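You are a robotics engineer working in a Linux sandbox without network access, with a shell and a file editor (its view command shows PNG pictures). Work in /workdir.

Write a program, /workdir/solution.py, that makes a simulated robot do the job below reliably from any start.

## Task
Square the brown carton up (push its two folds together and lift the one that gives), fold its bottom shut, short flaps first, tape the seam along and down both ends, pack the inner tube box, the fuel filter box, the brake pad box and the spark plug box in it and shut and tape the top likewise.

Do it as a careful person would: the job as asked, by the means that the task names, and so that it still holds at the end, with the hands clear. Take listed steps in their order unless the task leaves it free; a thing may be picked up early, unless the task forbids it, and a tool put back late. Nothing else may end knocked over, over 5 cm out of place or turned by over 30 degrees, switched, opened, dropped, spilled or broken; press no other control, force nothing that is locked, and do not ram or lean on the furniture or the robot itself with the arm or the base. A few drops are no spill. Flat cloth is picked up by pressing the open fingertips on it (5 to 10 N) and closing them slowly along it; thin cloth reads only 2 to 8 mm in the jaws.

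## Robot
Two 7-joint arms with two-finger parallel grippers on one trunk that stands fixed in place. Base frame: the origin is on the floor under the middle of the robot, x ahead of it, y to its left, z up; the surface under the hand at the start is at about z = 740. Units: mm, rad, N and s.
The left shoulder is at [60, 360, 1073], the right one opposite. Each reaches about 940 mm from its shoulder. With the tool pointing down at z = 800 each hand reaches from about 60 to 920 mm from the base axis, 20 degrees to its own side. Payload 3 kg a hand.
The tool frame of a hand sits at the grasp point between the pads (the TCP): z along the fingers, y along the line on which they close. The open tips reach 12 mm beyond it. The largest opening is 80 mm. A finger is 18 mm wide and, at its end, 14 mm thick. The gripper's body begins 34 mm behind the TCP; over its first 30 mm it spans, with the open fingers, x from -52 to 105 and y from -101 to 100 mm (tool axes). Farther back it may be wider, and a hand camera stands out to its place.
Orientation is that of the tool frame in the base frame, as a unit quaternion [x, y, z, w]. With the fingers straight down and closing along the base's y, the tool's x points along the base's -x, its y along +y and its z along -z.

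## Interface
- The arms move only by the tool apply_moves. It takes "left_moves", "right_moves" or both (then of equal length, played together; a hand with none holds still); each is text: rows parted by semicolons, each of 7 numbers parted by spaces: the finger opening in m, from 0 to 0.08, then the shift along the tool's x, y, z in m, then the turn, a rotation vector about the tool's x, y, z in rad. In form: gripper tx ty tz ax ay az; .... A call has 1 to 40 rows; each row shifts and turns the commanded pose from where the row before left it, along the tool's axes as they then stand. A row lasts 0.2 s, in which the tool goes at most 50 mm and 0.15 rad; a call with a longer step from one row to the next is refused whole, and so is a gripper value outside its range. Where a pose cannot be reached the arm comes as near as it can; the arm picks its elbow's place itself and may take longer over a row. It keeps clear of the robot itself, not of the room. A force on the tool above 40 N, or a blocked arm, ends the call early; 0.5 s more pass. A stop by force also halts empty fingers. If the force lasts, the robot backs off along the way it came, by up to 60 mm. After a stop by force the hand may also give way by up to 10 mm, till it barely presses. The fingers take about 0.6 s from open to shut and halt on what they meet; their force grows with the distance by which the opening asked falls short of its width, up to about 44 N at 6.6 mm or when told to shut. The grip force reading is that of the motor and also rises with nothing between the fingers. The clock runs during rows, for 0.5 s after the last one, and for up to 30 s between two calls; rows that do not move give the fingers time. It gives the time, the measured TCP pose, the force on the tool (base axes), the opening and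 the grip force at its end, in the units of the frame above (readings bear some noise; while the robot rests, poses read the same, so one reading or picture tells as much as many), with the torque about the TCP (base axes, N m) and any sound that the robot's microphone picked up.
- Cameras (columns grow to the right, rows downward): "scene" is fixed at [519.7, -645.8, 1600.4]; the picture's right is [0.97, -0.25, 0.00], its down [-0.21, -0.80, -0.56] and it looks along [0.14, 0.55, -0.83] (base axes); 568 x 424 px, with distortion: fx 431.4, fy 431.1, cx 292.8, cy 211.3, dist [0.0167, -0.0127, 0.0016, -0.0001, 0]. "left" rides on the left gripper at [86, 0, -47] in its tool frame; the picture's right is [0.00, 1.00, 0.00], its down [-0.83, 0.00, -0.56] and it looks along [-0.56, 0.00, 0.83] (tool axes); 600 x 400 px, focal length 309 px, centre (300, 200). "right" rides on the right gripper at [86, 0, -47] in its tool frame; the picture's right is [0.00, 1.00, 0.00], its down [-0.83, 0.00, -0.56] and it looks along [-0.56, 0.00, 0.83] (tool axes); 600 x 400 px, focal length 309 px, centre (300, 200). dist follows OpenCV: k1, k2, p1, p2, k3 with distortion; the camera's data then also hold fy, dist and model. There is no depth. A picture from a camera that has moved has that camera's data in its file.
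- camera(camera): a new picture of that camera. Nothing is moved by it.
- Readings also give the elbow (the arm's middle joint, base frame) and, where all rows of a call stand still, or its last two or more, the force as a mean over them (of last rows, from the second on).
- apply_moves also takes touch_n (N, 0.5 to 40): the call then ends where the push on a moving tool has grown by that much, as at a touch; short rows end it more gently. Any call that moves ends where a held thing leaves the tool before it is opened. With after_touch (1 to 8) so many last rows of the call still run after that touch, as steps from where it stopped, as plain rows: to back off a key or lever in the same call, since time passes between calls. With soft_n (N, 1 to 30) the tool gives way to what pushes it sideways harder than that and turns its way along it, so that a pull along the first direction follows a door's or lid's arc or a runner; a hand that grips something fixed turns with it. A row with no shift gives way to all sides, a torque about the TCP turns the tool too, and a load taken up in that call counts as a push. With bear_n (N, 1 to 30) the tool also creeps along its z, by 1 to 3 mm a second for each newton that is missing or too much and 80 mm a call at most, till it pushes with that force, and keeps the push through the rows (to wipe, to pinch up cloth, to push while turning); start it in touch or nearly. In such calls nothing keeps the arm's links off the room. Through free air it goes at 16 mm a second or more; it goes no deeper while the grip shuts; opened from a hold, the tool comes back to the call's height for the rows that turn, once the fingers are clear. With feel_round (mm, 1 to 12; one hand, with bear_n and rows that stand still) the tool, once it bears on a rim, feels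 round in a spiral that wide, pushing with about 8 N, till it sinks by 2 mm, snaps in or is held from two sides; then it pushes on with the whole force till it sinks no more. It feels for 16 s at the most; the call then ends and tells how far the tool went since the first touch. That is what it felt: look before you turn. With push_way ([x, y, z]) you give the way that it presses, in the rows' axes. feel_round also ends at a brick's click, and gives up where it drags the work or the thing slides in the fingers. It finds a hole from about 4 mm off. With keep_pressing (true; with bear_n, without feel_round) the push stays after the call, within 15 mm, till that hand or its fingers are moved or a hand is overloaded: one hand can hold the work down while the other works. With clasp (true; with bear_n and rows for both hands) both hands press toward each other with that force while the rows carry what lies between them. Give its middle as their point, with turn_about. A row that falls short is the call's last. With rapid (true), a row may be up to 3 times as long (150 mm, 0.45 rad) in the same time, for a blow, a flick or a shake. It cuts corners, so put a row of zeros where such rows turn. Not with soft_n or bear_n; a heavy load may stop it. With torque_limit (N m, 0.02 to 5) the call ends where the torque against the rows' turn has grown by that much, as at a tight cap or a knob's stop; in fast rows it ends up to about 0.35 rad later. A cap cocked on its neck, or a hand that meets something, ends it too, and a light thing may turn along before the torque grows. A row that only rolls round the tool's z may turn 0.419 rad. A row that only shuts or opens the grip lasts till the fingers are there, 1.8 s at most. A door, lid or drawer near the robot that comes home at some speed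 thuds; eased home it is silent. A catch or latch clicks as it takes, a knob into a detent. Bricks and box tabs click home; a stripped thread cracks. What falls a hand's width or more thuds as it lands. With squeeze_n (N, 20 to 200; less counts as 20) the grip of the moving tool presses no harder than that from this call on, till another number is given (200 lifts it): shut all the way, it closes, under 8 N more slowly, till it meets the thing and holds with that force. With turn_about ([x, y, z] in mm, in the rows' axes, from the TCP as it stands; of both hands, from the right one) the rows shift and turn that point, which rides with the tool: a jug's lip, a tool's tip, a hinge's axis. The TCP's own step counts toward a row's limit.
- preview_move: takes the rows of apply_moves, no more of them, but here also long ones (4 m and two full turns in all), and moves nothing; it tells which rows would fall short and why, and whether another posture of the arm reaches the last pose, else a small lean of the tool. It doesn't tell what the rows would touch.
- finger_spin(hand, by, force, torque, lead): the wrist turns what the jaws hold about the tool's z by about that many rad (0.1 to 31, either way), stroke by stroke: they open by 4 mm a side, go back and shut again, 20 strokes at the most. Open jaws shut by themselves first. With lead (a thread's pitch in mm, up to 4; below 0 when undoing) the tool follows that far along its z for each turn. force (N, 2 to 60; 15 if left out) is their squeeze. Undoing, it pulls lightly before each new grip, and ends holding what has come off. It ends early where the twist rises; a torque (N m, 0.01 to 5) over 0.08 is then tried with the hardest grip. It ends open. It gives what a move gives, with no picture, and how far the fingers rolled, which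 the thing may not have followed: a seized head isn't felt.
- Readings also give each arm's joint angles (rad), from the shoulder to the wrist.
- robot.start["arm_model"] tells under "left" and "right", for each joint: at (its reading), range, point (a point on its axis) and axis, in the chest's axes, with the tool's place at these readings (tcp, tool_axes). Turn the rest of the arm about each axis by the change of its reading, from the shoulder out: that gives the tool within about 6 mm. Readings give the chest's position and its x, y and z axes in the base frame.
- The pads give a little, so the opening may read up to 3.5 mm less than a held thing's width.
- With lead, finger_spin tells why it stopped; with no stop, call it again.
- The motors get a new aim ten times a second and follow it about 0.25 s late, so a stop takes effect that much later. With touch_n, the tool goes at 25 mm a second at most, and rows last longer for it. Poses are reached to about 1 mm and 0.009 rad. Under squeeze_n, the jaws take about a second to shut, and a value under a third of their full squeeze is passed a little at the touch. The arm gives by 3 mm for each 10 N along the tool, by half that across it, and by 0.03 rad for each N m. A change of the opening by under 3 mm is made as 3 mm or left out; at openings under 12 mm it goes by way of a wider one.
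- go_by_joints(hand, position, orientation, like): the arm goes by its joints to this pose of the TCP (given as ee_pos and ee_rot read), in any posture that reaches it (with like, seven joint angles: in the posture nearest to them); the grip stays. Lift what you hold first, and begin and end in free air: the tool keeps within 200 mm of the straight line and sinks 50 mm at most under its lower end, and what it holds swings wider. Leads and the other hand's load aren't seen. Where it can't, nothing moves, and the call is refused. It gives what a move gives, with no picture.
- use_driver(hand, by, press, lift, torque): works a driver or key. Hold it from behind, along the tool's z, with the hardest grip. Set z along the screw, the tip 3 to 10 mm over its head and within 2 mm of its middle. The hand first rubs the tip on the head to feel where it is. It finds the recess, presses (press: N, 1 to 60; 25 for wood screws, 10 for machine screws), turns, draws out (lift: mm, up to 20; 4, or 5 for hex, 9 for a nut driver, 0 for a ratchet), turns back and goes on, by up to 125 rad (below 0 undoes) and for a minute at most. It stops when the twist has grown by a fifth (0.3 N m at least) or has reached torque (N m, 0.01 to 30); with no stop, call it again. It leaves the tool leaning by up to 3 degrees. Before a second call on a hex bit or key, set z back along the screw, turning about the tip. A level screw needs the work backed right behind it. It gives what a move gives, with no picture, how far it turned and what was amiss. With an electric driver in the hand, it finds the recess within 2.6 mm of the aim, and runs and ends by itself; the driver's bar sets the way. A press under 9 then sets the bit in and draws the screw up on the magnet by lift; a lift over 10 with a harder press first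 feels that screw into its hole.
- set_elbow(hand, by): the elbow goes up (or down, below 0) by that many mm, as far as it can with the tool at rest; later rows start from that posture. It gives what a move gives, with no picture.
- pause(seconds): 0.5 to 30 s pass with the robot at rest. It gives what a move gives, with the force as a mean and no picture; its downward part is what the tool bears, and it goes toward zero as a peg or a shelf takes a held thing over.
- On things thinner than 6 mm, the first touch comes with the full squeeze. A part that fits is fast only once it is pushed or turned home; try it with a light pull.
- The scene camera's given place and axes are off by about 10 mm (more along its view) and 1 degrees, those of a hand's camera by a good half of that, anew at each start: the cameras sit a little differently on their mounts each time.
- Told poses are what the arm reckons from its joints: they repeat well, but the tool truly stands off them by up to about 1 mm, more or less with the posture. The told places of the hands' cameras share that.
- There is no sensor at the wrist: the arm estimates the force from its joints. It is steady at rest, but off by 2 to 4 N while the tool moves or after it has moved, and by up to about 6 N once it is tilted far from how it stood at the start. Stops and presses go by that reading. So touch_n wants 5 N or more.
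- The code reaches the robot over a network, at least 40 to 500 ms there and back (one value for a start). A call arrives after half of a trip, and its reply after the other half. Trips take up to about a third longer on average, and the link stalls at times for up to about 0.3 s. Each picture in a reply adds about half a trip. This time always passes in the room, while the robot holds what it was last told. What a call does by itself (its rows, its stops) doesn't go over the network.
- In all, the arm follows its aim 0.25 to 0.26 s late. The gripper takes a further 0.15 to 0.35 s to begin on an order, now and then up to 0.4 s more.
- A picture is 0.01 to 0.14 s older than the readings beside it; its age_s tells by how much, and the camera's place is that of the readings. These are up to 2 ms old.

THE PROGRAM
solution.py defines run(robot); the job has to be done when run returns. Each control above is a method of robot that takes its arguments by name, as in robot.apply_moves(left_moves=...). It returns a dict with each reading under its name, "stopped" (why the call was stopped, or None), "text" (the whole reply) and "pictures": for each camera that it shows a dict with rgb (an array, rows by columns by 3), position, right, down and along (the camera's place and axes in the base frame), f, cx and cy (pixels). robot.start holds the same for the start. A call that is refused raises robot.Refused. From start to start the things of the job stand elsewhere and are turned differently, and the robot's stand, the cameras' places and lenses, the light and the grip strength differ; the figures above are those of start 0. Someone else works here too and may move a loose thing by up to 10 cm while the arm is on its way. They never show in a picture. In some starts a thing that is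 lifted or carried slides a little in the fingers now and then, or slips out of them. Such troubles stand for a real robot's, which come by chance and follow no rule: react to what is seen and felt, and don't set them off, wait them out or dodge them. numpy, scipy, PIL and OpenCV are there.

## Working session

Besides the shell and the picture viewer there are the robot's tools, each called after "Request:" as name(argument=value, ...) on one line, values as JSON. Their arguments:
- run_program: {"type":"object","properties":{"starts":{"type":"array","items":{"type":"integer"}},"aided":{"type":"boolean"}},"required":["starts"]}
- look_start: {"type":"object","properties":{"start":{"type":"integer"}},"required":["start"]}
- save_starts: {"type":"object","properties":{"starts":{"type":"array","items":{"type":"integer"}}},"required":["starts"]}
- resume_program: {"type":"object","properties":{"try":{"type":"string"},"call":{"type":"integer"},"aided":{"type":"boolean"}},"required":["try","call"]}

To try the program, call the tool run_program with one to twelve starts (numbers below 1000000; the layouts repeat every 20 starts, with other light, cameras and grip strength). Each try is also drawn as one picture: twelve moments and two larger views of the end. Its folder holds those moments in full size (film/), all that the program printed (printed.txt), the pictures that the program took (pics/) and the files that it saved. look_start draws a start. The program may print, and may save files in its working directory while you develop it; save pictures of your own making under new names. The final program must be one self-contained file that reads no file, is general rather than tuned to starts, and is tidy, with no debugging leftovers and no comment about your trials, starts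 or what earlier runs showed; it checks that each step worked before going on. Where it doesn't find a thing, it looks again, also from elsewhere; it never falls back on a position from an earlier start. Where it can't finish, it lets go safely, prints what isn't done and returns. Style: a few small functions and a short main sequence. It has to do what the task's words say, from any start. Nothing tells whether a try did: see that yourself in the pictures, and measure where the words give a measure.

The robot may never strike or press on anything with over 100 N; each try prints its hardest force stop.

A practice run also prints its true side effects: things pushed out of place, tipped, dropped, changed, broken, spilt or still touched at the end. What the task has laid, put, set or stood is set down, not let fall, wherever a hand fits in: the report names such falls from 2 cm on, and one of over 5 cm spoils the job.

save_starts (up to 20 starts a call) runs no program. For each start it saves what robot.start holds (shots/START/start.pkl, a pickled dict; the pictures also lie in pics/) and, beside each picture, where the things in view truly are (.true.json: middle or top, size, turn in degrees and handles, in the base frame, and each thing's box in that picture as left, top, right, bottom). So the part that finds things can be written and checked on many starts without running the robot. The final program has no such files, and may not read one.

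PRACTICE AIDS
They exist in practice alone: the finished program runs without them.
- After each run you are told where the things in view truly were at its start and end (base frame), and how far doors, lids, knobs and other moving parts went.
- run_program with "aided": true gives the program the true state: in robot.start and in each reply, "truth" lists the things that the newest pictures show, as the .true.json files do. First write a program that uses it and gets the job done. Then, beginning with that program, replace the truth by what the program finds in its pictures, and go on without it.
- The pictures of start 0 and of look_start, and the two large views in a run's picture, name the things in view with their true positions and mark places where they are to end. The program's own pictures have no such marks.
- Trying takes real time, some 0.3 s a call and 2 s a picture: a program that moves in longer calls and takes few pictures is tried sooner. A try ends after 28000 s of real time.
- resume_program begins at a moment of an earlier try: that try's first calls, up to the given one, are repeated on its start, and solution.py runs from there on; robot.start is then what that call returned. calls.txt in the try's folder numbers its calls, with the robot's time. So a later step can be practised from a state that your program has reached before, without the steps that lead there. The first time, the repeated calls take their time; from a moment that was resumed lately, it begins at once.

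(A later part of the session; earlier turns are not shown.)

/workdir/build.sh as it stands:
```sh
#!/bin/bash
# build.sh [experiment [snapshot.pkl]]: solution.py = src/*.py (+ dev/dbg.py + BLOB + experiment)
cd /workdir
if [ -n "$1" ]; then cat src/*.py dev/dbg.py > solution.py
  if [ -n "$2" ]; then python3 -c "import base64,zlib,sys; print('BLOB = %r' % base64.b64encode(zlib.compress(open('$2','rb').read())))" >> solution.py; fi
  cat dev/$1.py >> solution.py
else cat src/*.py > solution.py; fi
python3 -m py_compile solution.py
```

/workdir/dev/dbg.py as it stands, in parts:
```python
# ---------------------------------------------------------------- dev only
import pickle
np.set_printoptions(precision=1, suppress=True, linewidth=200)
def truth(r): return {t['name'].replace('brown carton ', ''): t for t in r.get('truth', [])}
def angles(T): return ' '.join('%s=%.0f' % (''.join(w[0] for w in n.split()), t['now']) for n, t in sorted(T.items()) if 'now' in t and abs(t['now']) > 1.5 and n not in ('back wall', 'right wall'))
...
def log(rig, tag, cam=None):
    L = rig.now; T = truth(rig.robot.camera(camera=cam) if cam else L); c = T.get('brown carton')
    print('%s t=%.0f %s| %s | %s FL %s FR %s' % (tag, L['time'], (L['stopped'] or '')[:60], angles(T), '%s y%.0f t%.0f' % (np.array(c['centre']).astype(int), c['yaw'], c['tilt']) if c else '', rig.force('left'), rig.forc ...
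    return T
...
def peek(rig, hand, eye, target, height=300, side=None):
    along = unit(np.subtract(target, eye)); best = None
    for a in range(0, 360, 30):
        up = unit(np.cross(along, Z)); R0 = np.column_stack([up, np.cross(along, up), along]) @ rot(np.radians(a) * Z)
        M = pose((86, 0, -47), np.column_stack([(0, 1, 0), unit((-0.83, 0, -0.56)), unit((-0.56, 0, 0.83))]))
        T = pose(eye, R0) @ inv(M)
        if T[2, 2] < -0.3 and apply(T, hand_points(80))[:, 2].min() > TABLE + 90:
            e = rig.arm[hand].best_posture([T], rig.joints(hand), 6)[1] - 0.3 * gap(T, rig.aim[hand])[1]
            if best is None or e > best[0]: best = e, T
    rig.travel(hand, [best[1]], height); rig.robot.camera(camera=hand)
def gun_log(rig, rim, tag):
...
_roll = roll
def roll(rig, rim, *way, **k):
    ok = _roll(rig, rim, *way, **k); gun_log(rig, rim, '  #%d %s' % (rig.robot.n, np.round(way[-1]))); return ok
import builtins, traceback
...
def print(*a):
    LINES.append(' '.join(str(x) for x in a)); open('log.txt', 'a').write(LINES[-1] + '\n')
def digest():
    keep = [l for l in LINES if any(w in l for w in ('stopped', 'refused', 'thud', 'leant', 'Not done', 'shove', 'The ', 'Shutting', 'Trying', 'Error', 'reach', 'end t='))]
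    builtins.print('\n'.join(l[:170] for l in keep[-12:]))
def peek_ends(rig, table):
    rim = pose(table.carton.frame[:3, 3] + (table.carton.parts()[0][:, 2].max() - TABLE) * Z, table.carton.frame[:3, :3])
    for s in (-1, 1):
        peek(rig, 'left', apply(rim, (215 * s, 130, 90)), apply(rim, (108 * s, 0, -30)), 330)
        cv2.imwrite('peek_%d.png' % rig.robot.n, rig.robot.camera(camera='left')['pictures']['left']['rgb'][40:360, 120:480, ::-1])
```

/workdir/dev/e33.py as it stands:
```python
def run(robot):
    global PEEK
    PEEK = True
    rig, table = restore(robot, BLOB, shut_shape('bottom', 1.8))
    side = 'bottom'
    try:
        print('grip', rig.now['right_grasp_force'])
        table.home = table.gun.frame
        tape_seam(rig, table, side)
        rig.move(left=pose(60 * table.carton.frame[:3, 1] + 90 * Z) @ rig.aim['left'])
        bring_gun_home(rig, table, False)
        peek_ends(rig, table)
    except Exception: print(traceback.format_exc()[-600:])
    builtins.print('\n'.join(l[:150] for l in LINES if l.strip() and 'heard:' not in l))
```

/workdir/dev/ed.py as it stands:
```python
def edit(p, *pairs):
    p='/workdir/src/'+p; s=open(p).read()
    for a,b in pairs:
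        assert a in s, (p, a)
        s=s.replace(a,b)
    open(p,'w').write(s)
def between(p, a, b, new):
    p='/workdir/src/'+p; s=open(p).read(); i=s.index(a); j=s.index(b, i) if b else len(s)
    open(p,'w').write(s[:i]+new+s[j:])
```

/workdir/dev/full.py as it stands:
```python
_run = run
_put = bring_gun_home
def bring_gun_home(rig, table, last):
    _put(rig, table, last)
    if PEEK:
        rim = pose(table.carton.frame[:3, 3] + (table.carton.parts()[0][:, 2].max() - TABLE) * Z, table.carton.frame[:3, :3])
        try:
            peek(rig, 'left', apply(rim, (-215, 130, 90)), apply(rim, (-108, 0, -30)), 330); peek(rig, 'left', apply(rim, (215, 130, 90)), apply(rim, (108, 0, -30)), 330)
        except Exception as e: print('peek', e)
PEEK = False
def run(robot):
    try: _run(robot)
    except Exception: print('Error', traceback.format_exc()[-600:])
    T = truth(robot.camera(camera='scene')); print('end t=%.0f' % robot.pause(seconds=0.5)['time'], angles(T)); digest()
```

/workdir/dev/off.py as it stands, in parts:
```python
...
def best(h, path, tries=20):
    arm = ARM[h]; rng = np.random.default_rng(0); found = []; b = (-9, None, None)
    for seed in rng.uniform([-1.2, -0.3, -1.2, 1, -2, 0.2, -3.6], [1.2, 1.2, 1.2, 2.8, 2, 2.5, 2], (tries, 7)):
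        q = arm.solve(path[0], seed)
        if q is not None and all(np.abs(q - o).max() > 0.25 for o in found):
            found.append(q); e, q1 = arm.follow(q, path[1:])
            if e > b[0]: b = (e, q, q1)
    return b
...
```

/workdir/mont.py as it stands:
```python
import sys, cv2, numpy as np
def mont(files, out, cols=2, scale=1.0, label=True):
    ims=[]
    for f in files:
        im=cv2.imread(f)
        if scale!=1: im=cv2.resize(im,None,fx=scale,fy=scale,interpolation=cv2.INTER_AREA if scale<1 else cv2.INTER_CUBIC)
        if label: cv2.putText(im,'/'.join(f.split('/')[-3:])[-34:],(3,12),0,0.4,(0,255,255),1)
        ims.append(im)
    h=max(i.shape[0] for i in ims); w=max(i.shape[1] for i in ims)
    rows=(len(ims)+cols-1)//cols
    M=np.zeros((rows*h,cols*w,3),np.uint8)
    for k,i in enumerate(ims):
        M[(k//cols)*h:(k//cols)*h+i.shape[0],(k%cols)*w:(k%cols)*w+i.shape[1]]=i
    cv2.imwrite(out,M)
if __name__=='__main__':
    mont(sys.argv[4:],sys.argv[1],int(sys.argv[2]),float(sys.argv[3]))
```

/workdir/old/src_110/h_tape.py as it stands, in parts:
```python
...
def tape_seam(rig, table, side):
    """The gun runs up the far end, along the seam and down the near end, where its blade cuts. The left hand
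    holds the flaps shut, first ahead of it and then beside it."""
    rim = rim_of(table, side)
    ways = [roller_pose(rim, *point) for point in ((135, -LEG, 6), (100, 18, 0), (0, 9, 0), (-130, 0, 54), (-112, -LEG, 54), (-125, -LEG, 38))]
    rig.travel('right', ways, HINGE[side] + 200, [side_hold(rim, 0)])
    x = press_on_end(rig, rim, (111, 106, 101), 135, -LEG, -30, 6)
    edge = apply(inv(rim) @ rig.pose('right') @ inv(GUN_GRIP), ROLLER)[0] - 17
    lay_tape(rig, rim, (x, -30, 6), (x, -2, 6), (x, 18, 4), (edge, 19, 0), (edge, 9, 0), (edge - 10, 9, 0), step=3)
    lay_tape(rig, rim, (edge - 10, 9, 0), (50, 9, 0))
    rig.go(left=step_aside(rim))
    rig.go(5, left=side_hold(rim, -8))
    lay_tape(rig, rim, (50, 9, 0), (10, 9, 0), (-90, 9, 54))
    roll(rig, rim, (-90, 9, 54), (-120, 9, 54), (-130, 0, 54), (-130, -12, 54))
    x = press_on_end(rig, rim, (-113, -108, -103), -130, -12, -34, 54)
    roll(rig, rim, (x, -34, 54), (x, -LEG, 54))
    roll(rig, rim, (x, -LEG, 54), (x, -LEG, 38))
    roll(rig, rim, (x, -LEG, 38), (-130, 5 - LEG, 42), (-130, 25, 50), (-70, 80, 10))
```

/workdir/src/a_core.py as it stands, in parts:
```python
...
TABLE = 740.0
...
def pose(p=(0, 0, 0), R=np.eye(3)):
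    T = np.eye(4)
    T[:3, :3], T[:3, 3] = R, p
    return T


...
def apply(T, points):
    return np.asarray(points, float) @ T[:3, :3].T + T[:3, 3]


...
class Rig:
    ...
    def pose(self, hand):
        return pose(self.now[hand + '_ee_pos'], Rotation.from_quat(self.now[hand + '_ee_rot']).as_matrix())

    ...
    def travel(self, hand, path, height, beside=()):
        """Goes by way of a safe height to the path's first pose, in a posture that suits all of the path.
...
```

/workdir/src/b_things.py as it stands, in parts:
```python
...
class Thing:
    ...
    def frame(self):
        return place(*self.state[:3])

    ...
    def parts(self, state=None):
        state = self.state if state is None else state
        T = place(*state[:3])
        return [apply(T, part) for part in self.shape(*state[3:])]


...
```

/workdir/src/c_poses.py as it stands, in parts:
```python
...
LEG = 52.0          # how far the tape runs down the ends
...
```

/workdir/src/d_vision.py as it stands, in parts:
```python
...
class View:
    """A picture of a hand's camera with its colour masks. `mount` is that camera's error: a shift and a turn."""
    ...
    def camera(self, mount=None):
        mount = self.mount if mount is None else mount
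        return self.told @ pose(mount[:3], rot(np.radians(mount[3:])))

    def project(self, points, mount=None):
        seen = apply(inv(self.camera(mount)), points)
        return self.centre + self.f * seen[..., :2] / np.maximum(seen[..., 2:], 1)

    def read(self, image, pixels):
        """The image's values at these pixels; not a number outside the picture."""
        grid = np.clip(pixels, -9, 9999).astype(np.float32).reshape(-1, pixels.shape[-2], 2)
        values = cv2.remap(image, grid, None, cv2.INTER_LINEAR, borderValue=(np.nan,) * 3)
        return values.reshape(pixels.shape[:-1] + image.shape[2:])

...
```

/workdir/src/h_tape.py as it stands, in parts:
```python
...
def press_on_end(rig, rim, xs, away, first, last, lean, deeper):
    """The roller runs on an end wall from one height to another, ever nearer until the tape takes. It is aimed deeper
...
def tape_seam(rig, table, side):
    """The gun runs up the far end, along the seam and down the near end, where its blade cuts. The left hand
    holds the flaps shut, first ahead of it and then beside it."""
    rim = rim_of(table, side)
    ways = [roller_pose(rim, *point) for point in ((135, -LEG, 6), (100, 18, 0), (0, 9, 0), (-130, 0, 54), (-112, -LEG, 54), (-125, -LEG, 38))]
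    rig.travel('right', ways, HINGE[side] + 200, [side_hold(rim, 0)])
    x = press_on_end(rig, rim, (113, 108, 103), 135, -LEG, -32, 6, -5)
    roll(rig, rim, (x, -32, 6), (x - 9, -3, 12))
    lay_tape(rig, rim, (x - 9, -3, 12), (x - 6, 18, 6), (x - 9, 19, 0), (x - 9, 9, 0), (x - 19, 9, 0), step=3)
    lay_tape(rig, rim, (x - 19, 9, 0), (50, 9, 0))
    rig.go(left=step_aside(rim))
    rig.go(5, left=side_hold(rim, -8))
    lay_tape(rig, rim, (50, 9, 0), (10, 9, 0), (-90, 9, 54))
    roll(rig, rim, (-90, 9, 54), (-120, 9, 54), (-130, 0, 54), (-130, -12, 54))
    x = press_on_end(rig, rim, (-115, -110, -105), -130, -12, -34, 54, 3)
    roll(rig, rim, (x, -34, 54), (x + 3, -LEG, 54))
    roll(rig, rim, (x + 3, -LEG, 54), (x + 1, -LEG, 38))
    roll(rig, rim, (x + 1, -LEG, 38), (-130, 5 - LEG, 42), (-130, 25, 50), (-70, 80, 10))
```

Request:
resume_program(try="119_start308", call=138)

```text
start 308: the program ran to its end; ended at 317 s after 6 calls; force stops 0; side effects: none; picture: runs/122_start308/film.png
truly, at the start (base frame, mm): brown carton middle [569.0, -190.0, 742.0], turned -59.0 degrees; inner tube box middle [816.0, 94.0, 762.0], turned 85.0 degrees; brown carton inside top [526.0, -215.0, 818.0], turned -59.0 degrees; fuel filter box middle [615.0, 119.0, 760.0], turned -64.0 degrees; brake pad box middle [497.0, 138.0, 751.0], turned 109.0 degrees; spark plug box middle [685.0, 23.0, 753.0], turned -12.0 degrees; brown carton left bottom flap middle [476.0, -210.0, 748.0], turned to 0.0 degrees (shut 90.0, open 0.0); brown carton front bottom flap middle [488.0, -238.0, 742.0], turned to 0.0 degrees (shut 90.0, open 0.0); brown carton back bottom flap middle [566.0, -367.0, 751.0], turned to 0.0 degrees (shut 90.0, open 0.0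); brown carton left wall middle [553.0, -164.0, 748.0], turned to 2.0 degrees (shut 90.0, open 0.0); brown carton back wall middle [646.0, -318.0, 751.0], turned to 178.0 degrees (shut 90.0, open 0.0); brown carton left top flap middle [630.0, -117.0, 748.0], turned to 0.0 degrees (shut 90.0, open 0.0); brown carton front top flap middle [649.0, -141.0, 742.0], turned to 0.0 degrees (shut 90.0, open 0.0); brown carton back top flap middle [727.0, -269.0, 751.0], turned to 0.0 degrees (shut 90.0, open 0.0); blue tape gun middle [669.0, -520.0, 769.0], turned 22.0 degrees
truly, at the end (base frame, mm): brown carton middle [517.0, -131.0, 871.0], turned -150.0 degrees; inner tube box middle [816.0, 94.0, 762.0], turned 85.0 degrees; brown carton inside top [555.0, -197.0, 921.0], turned -150.0 degrees; fuel filter box middle [615.0, 119.0, 760.0], turned -64.0 degrees; brake pad box middle [497.0, 138.0, 751.0], turned 109.0 degrees; spark plug box middle [685.0, 23.0, 753.0], turned -12.0 degrees; brown carton left bottom flap middle [611.0, -164.0, 923.0], turned to 90.0 degrees (shut 90.0, open 0.0); brown carton left wall middle [645.0, -146.0, 871.0], turned to 87.4 degrees (shut 90.0, open 0.0); brown carton front bottom flap middle [536.0, -164.0, 927.0], turned to 90.3 degrees (shut 90.0, open 0.0); brown carton back bottom flap middle [568.0, -234.0, 927.0], turned to 90.3 degrees (shut 90.0, open 0.0); brown carton left top flap middle [645.0, -146.0, 782.0], turned to 0.0 degrees (shut 90.0, open 0.0); brown carton back wall middle [587.0, -267.0, 871.0], turned to 92.6 degrees (shut 90.0, open 0.0); brown carton right bottom flap middle [493.0, -234.0, 923.0], turned to 90.0 degrees (shut 90.0, open 0.0); brown carton front top flap middle [517.0, -131.0,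 778.0], turned to 1.1 degrees (shut 90.0, open 0.0); blue tape gun middle [674.0, -522.0, 769.0], turned 22.0 degrees; brown carton right wall middle [459.0, -252.0, 871.0], turned to 87.4 degrees (shut 90.0, open 0.0)
truly, parts that move: brown carton left bottom flap turns from 90 (shut) to 0 (open) degrees: 0 at the start, 0 to 90 on the way, 90 at the end; brown carton front bottom flap turns from 90 (shut) to 0 (open) degrees: 0 at the start, 0 to 90.3 on the way, 90.3 at the end; brown carton back bottom flap turns from 90 (shut) to 0 (open) degrees: 0 at the start, 0 to 90.3 on the way, 90.3 at the end; brown carton left wall turns from 90 (shut) to 0 (open) degrees: 2 at the start, 2 to 87.4 on the way, 87.4 at the end; brown carton back wall turns from 90 (shut) to 0 (open) degrees: 178 at the start, 92.6 to 178 on the way, 92.6 at the end; brown carton left top flap turns from 90 (shut) to 0 (open) degrees: 0 at the start, 0 to 0 on the way, 0 at the end; brown carton front top flap turns from 90 (shut) to 0 (open) degrees: 0 at the start, 0 to 1.1 on the way, 1.1 at the end; brown carton back top flap turns from 90 (shut) to 0 (open) degrees: 0 at the start, 0 to 1.1 on the way, 1.1 at the end
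```

```bash
cd /workdir; python3 mont.py v/a.png 2 1.2 $(ls runs/122_*/peek_*)
```

```text
(no output)
```

View /workdir/v/a.png

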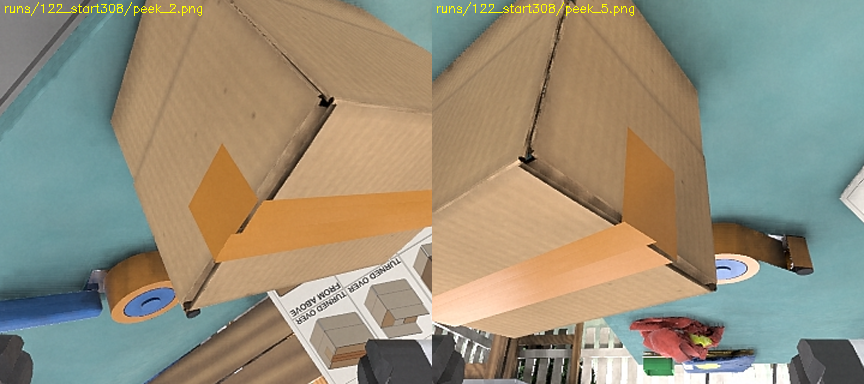

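```bash
cd /workdir; cat src/d_vision.py | head -130; sed -n 1,120p src/e_table.py
```

```text
# ---------------------------------------------------------------- seeing

class View:
    """A picture of a hand's camera with its colour masks. `mount` is that camera's error: a shift and a turn."""

    def __init__(self, picture, mount):
        self.mount, self.f, self.centre = mount, picture['f'], np.array([picture['cx'], picture['cy']]) - 0.5
        self.told = pose(picture['position'], np.column_stack([picture[k] for k in ('right', 'down', 'along')]))
        self.rgb = cv2.GaussianBlur(picture['rgb'].astype(np.float32), (0, 0), 0.7)
        light = np.log(self.rgb + 8)
        red, blue = light[..., 0] - light[..., 1], light[..., 2] - light[..., 1]
        teal = np.hypot(red + 0.34, blue - 0.02) < 0.16
        if teal.mean() > 0.03:      # the table's own colour takes the colour cast out
            red, blue = red - np.median(red[teal]) - 0.34, blue - np.median(blue[teal]) + 0.02
        hue, depth = np.degrees(np.arctan2(blue, red)), np.hypot(red, blue)
        bare = np.hypot(red + 0.34, blue - 0.02) < 0.13
        masks = {'bare': bare,
                 'brown': (hue > -76) & (hue < -40) & (depth > 0.15) & (depth < 0.62),
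                 'orange': (hue > -72) & (hue < -45) & (depth > 0.55),
                 'yellow': (hue > -105) & (hue < -74) & (depth > 0.4),
                 'green': (hue > -165) & (hue < -120) & (depth > 0.25) & ~bare,
                 'red': (np.abs(hue) < 18) & (depth > 0.25),
                 'blue': (hue > 105) & (hue < 155) & (blue > 0.22)}
        self.masks = {name: mask.astype(np.float32) for name, mask in masks.items()}

    def camera(self, mount=None):
        mount = self.mount if mount is None else mount
        return self.told @ pose(mount[:3], rot(np.radians(mount[3:])))

    def project(self, points, mount=None):
        seen = apply(inv(self.camera(mount)), points)
        return self.centre + self.f * seen[..., :2] / np.maximum(seen[..., 2:], 1)

    def read(self, image, pixels):
        """The image's values at these pixels; not a number outside the picture."""
        grid = np.clip(pixels, -9, 9999).astype(np.float32).reshape(-1, pixels.shape[-2], 2)
        values = cv2.remap(image, grid, None, cv2.INTER_LINEAR, borderValue=(np.nan,) * 3)
        return values.reshape(pixels.shape[:-1] + image.shape[2:])

    def body(self, thing):
        """The mask that is true all over a thing: printed ones are whatever is not their ground."""
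        return self.masks['brown'] if thing.colour == 'brown' else 1 - self.masks[thing.ground]

    def outline(self, parts, spacing=5):
        """Points along the outline of some parts, as weights of their corners, with the outward normals."""
        pixels = self.project(np.vstack(parts))
        cover, weights, normals, first = np.zeros(self.rgb.shape[:2], np.uint8), [], [], 0
        for part in parts:
            own = np.clip(pixels[first:first + len(part)], -3000, 3000)
            hull = first + cv2.convexHull(own.astype(np.float32), returnPoints=False).ravel()
            cv2.fillConvexPoly(cover, np.round(own[hull - first]).astype(np.int32), 1)
            first += len(part)
            for a, b in zip(hull, np.roll(hull, -1)):
                run = pixels[b] - pixels[a]
                count = min(80, int(np.hypot(*run) / spacing + 0.6))
                for share in (np.arange(count) + 0.5) / max(count, 1):
                    weights.append(np.bincount([a, b], [1 - share, share], len(pixels)))
                    normals.append(unit((run[1], -run[0])))
        weights, normals = np.reshape(weights, (-1, len(pixels))), np.reshape(normals, (-1, 2))
        if not len(weights):
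            return weights, normals
        clear = self.read(cover.astype(np.float32), self.project(weights @ np.vstack(parts)) + 2.5 * normals) < 0.1
        return weights[clear], normals[clear]

    def edges(self, thing, reach):
        """The thing's edges within `reach` pixels of its outline: the outline's weights and normals, where each
        edge was found, and the number of points at which the picture speaks against the outline."""
        parts = thing.parts()
        weights, normals = self.outline(parts)
        if not len(weights):
            return weights, normals, normals, 0
        pixels, steps = self.project(weights @ np.vstack(parts)), np.arange(-reach - 4, reach + 5)
        lines = pixels[:, None] + steps[:, None] * normals[:, None]
        body, rows = self.read(self.body(thing), lines), np.arange(len(lines))[:, None]
        drop = np.nan_to_num(body[:, 1:-7] + body[:, 2:-6] - body[:, 6:-2] - body[:, 7:-1]) / 2
        best = np.argmax(drop - 0.3 * np.abs(steps[4:-4]) / reach, 1)[:, None]
        slope = np.nan_to_num(np.square(np.diff(self.read(self.rgb, lines), axis=1)).sum(2))
        near = best + np.arange(1, 7)
        sharp = slope[rows, near] ** 2 + 1e-6
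        offset = (sharp * (steps[near] + 0.5)).sum(1) / sharp.sum(1)
        found = drop[rows, best][:, 0] > 0.6
        inside = self.read(self.masks[thing.ground], pixels - (reach + 2) * normals)
        outside = self.read(self.masks[thing.colour], pixels + (reach + 2) * normals)
        against = np.sum(~found & ((inside > 0.5) | (outside > 0.5)))
        return weights[found], normals[found], (pixels + offset[:, None] * normals)[found], against


def refine(things, views, reaches=(9, 5, 3), mounts=()):
    """Fits the things' outlines to the edges in the views; the mounts that are given are fitted along with them."""
    unknowns = [thing.state for thing in things] + list(mounts)
    first, cuts = np.concatenate(unknowns), np.cumsum([len(u) for u in unknowns])[:-1]
    prior = np.concatenate([thing.state for thing in things] + [0 * m for m in mounts])
    spread = np.concatenate([np.full(len(thing.state), 30.0) for thing in things] + [[3, 3, 6, 0.3, 0.3, 0.3]] * len(mounts))
    slack = np.concatenate([np.where(np.arange(len(thing.state)) < 3, np.inf, 18) for thing in things] + [[np.inf] * 6] * len(mounts))

    def misses(values):
        for unknown, value in zip(unknowns, np.split(values, cuts)):
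            unknown[:] = value
        corners = {thing: np.vstack(thing.parts()) for thing in things}
        return np.concatenate([((view.project(weights @ corners[thing]) - pixels) * normals).sum(1)
                               for thing, view, weights, normals, pixels, _ in edges] + [(values - prior) / spread])

    for reach in reaches:
        edges = [(thing, view, *view.edges(thing, reach)) for thing in things for view in views]
        first = least_squares(misses, first, loss='cauchy', f_scale=reach / 4, x_scale=spread, max_nfev=8).x
        first = np.clip(first, prior - slack, prior + slack)        # an angle that hardly shows must not run off
        misses(first)


def agreement(thing, views):
    """The share of the thing's outline that the views bear out."""
    middle = np.vstack(thing.parts()).mean(0)
    edges = [view.edges(thing, int(np.clip(3 * view.f / np.linalg.norm(view.told[:3, 3] - middle), 2, 5))) for view in views]
    found, against = sum(len(e[0]) for e in edges), sum(e[3] for e in edges)
    if thing.name in BOXES:     # one box must not pass for another, so its own colour has to show along the edges
        own = sum(np.nansum(view.read(view.masks[thing.colour], e[2] - 3 * e[1])) for view, e in zip(views, edges) if len(e[0]))
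        found, against = min(found, 12 * own), against + max(0, found - 12 * own)
    return found / (found + against + 6)


def rough_states(thing, views, span, yaws):
    """The states within `span` of the present one, best first, in which the thing's outline best fits the masks."""
    steps = np.linspace(-span, span, 2 * min(14, int(span / 3)) + 1)
    shifts = block(steps, steps, [0])
    ranked = []
    for yaw in yaws:
        state = thing.state + np.eye(len(thing.state))[2] * yaw
        parts, score = thing.parts(state), np.zeros(len(shifts))


# ---------------------------------------------------------------- what is where

SURVEY = [{h: tool((570, y, TABLE + 380), (-sin(15), 0, -cos(15)), -X) for h, y in zip(HANDS, (-40, -420))},
          {h: tool((600, y, TABLE + 330), (0, SIDE[h] * sin(18), -cos(18)), SIDE[h] * Y) for h, y in zip(HANDS, (70, -530))},
          {h: tool((560, y, TABLE + 190), -Z, SIDE[h] * Y - 0.5 * X) for h, y in zip(HANDS, (-60, -440))}]
OFFSETS = ((0, 0, 0), (-90, 40, 20), (60, -40, 40))
WORK_YAW = {'bottom': 20, 'taped': 14, 'top': 25}


def stacked(cells, height, spacing):
    return (GRID[cells] + np.arange(height, 0, -spacing)[:, None, None] * Z).reshape(-1, 3)


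def filled(parts):
    """Points all through some parts and down to the table."""
    return np.vstack([stacked(footprint([part]), part[:, 2].max() - TABLE, 6) for part in parts])


def room_from(obstacles):
    """A function that tells how far some points stay from the obstacles' points, up to 25 mm."""
    tree = cKDTree(obstacles, balanced_tree=False)
    return lambda points: min(25.0, tree.query(points, distance_upper_bound=25)[0].min())


class Table:
    """The table and the things on it, as the hands' cameras show them."""

    def __init__(self, rig):
        self.rig, self.mounts = rig, {h: np.zeros(6) for h in HANDS}
        self.carton, self.gun = Thing('carton', 'brown', flat_shape), Thing('tape gun', 'orange', *gun_sides())
        self.boxes = [Thing(name, colour, *box_sides(*size)) for name, (colour, size) in BOXES.items()]
        self.loose, self.packed = [self.gun] + self.boxes, []
        self.area = self.other = self.spot = self.origin = self.home = None

    def look(self, *hands):
        return [View(self.rig.robot.camera(camera=h)['pictures'][h], self.mounts[h]) for h in hands]

    def survey(self):
        """Finds all things, the table's outline and whatever else stands on it, and calibrates the cameras."""
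        things, views = [self.carton] + self.loose, []
        for offset in OFFSETS:
            for poses in SURVEY:
                self.rig.move(48, **{h: shift(*offset) @ T for h, T in poses.items()})
                views = views[-5:] + self.look('left')
                views = views[-5:] + self.look('right')
            bare, self.area = table_top(views)
            rest = self.area & (GRID[..., 1] > -800)
            for thing in things:
                find(thing, views, rest)
                rest &= ~grown(footprint(thing.parts()), 10)
            refine(things, views, (12, 8, 5, 3), list(self.mounts.values()))
            missing = [thing.name for thing in things if agreement(thing, views) < 0.65]
            if not missing:
                break
        else:
            raise Trouble('cannot find the ' + ', the '.join(missing))
        known = grown(footprint(self.carton.parts()), 12) | grown(footprint(sum((t.parts() for t in self.loose), [])), 30)
        other = self.area & ~bare & ~known & (top_view(views, 'bare')[1] > 1)
        other = cv2.morphologyEx(other.astype(np.uint8), cv2.MORPH_OPEN, np.ones((7, 7))) > 0
        depth = np.cumsum(other, axis=0) * other        # like a leaflet's stand, it rises from its near edge
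        self.other = np.vstack([GRID[depth >= k] + 2 * CELL * k * Z for k in range(1, 28)])
        self.origin = self.home = self.gun.frame
        self.rig.scenery = self.tall_balls

    def tall_balls(self):
        points = np.vstack([(part[:, None] + part).reshape(-1, 3) / 2 for part in self.carton.parts()] + [self.other[::11]])
        points = thinned(points[points[:, 2] > TABLE + 100], 40)
        return np.c_[points, np.full(len(points), 12)]

    def room(self, *ignored, planned=()):
        """A function that tells how far some points stay from the things on the table and from some planned parts."""
        parts = [part for thing in [self.carton] + self.loose if thing not in ignored for part in thing.parts()] + list(planned)
        return room_from(np.vstack([self.other] + [filled([part]) for part in parts]))

    def overhang(self, points):
        """How far some points lie beyond the table's outline."""
        cells = np.clip(np.round((points[:, :2] - GRID[0, 0, :2]) / CELL).astype(int), 0, np.array(self.area.shape) - 1)
        return CELL * cv2.distanceTransform((~self.area).astype(np.uint8), cv2.DIST_L2, 3)[tuple(cells.T)].max()

    def track(self, thing, views):
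        """Brings a thing's state up to date. Tells whether the views show the thing."""
        before = thing.state.copy()
        refine([thing], views, (14, 8, 4, 3))
        if agreement(thing, views) < 0.7:
            thing.state = before.copy()
            if search(thing, views, 120, range(-36, 37, 9)) < 0.6:
                thing.state = before
                return False
        return True

    def check(self, thing, *hands):
        """Looks at a thing from where the hands are and, failing that, from elsewhere. Tells whether it was
        found where it was thought to be, with the hands unmoved."""
        before = thing.frame
        if self.track(thing, self.look(*hands)):
            mm, rad = gap(before, thing.frame)
            return mm < 12 and rad < 0.12
        self.seek(thing, *hands)
        return False

    def look_from(self, poses, height):
        for hand, T in poses.items():
            self.rig.travel(hand, [self.rig.arm[hand].above(T, 0)], height)
        return self.look(*poses)

    def seek(self, thing, *hands):
        """Looks for a thing from several places: the carton near where it was, any other all over the table and
        then from right above."""
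        for offset in OFFSETS:
            views = [view for poses in SURVEY[:2] for view in self.look_from({h: shift(*offset) @ poses[h] for h in hands}, 330)]
            if thing is self.carton:
                if self.track(thing, views):
                    return
            elif find_any_side(thing, views, self.area, thing.sides) > 0.4:
                hand = min(hands, key=lambda h: abs(thing.state[1] - SURVEY[0][h][1, 3]))
                views += self.look_from({hand: pose(thing.frame[:3, 3] + (20, 0, 360), SURVEY[0][hand][:3, :3])}, 330)
                self.rig.travel(hand, [SURVEY[1][hand]], 330)
                fit = find_any_side(thing, views, grown(footprint(thing.parts()), 100), thing.sides)
```

```bash
cd /workdir; python3 - <<'EOF'
s=open('dev/dbg.py').read()
s=s[:s.index('def peek_ends')]+'''def peek_ends(rig, table):
    rim = pose(table.carton.frame[:3, 3] + (table.carton.parts()[0][:, 2].max() - TABLE) * Z, table.carton.frame[:3, :3])
    ims, out = [], []
    for s in (-1, 1):
        peek(rig, 'left', apply(rim, (215 * s, 130, 90)), apply(rim, (108 * s, 0, -30)), 330)
        v = View(LAST[0], table.mounts['left']); ys = np.arange(-90, 90, 1.0); zs = np.arange(0, -125, -1.0); xs = np.arange(0, 109, 1.0)
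        P = np.array([[(s * x, y, 0) for y in ys] for x in xs] + [[(s * 108.5, y, z) for y in ys] for z in zs])
        px = v.project(apply(rim, P)); im = np.nan_to_num(v.read(v.rgb, px)).astype(np.uint8)[..., ::-1].copy()
        sat = np.nan_to_num(v.read(np.log(v.rgb[..., 0] + 8) - np.log(v.rgb[..., 2] + 8), px))[len(xs):]
        base = np.median(np.c_[sat[10:100, 35:55], sat[10:100, 125:145]]); on = (sat[:, 80:100] > base + 0.22).mean(1) > 0.6
        runs = np.flatnonzero(np.diff(np.r_[0, on, 0])).reshape(-1, 2); out.append('%s %s' % ('near' if s < 0 else 'far', [tuple(int(k) for k in r) for r in runs if r[1] - r[0] > 2]))
        for z in (0, 25, 50): im[len(xs) + z, :25] = (0, 255, 255)
        ims.append(im)
    cv2.imwrite('peek_%d.png' % rig.robot.n, np.hstack(ims)); print('legs', ' '.join(out))
'''
s=s.replace("rig.travel(hand, [best[1]], height); rig.robot.camera(camera=hand)","rig.travel(hand, [best[1]], height); LAST[:] = [rig.robot.camera(camera=hand)['pictures'][hand]]")
s=s.replace("import pickle\n","import pickle\nLAST = []\n",1)
s=s.replace("'Error', 'reach', 'end t='","'Error', 'reach', 'end t=', 'legs'")
open('dev/dbg.py','w').write(s)
f=open('dev/full.py').read()
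i=f.index("        rim = pose("); j=f.index("PEEK = False")
f=f[:i]+"        try: peek_ends(rig, table)\n        except Exception as e: print('peek', e)\n"+f[j:]
open('dev/full.py','w').write(f.replace('PEEK = False','PEEK = True'))
EOF
cat dev/full.py; grep -H -o "right_grasp_force[^,]*" runs/114_start302/*.txt | head -2; head -c 600 runs/114_start302/calls.txt
```

```text
_run = run
_put = bring_gun_home
def bring_gun_home(rig, table, last):
    _put(rig, table, last)
    if PEEK:
        try: peek_ends(rig, table)
        except Exception as e: print('peek', e)
PEEK = True
def run(robot):
    try: _run(robot)
    except Exception: print('Error', traceback.format_exc()[-600:])
    T = truth(robot.camera(camera='scene')); print('end t=%.0f' % robot.pause(seconds=0.5)['time'], angles(T)); digest()
1 2.2 s apply_moves
2 2.6 s camera
3 3.4 s camera
4 7.3 s apply_moves
5 7.8 s camera
6 8.5 s camera
7 10.8 s apply_moves
8 11.2 s camera
9 11.9 s camera
10 22.4 s apply_moves
11 22.9 s camera
12 25.1 s apply_moves
13 28.0 s apply_moves
14 32.8 s apply_moves
15 34.4 s apply_moves
16 34.8 s camera
17 38.1 s apply_moves
18 42.5 s apply_moves
19 43.0 s camera
20 43.7 s camera
21 45.4 s apply_moves
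22 47.4 s apply_moves
23 50.9 s apply_moves
24 60.0 s apply_moves
25 63.0 s apply_moves
26 66.1 s apply_moves
27 69.0 s apply_moves
28 70.3 s apply_moves
29 72.5 s apply_moves
30 75.2 s apply_moves
31 75
```

```bash
cd /workdir; cat > /tmp/p.py <<'EOF'
exec(open('/workdir/dev/ed.py').read())
edit('h_tape.py',
 ("(113, 108, 103), 135", "(111, 106, 101), 135"),
 ("""    x = press_on_end(rig, rim, (-115, -110, -105), -130, -12, -34, 54, 3)
    roll(rig, rim, (x, -34, 54), (x + 3, -LEG, 54))
    roll(rig, rim, (x + 3, -LEG, 54), (x + 1, -LEG, 38))
    roll(rig, rim, (x + 1, -LEG, 38), (-130, 5 - LEG, 42), (-130, 25, 50), (-70, 80, 10))
""", """    give = np.interp(rig.now['right_grasp_force'], (22, 36), (5, 1.5))      # the weaker the grip, the more the gun yields
    x = press_on_end(rig, rim, (-115, -110, -105), -130, -12, -34, 54, give)
    roll(rig, rim, (x, -34, 54), (x + give, -LEG, 54))
    roll(rig, rim, (x + give, -LEG, 54), (x + give / 2, -LEG, 38))
    roll(rig, rim, (x + give / 2, -LEG, 38), (-130, 5 - LEG, 42), (-130, 25, 50), (-70, 80, 10))
"""))
s=open('/workdir/dev/dbg.py').read()
s=s.replace("print('legs', ' '.join(out))","print('legs', ' '.join(out), 'grip', GRIP[:1])").replace("LAST = []\n","LAST = []; GRIP = []\n",1)
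s=s.replace("    ok = _roll(rig, rim, *way, **k);","    GRIP[:] = [rig.now['right_grasp_force']]; ok = _roll(rig, rim, *way, **k);")
open('/workdir/dev/dbg.py','w').write(s)
EOF
python3 /tmp/p.py && ./build.sh full
```

```text
(no output)
```

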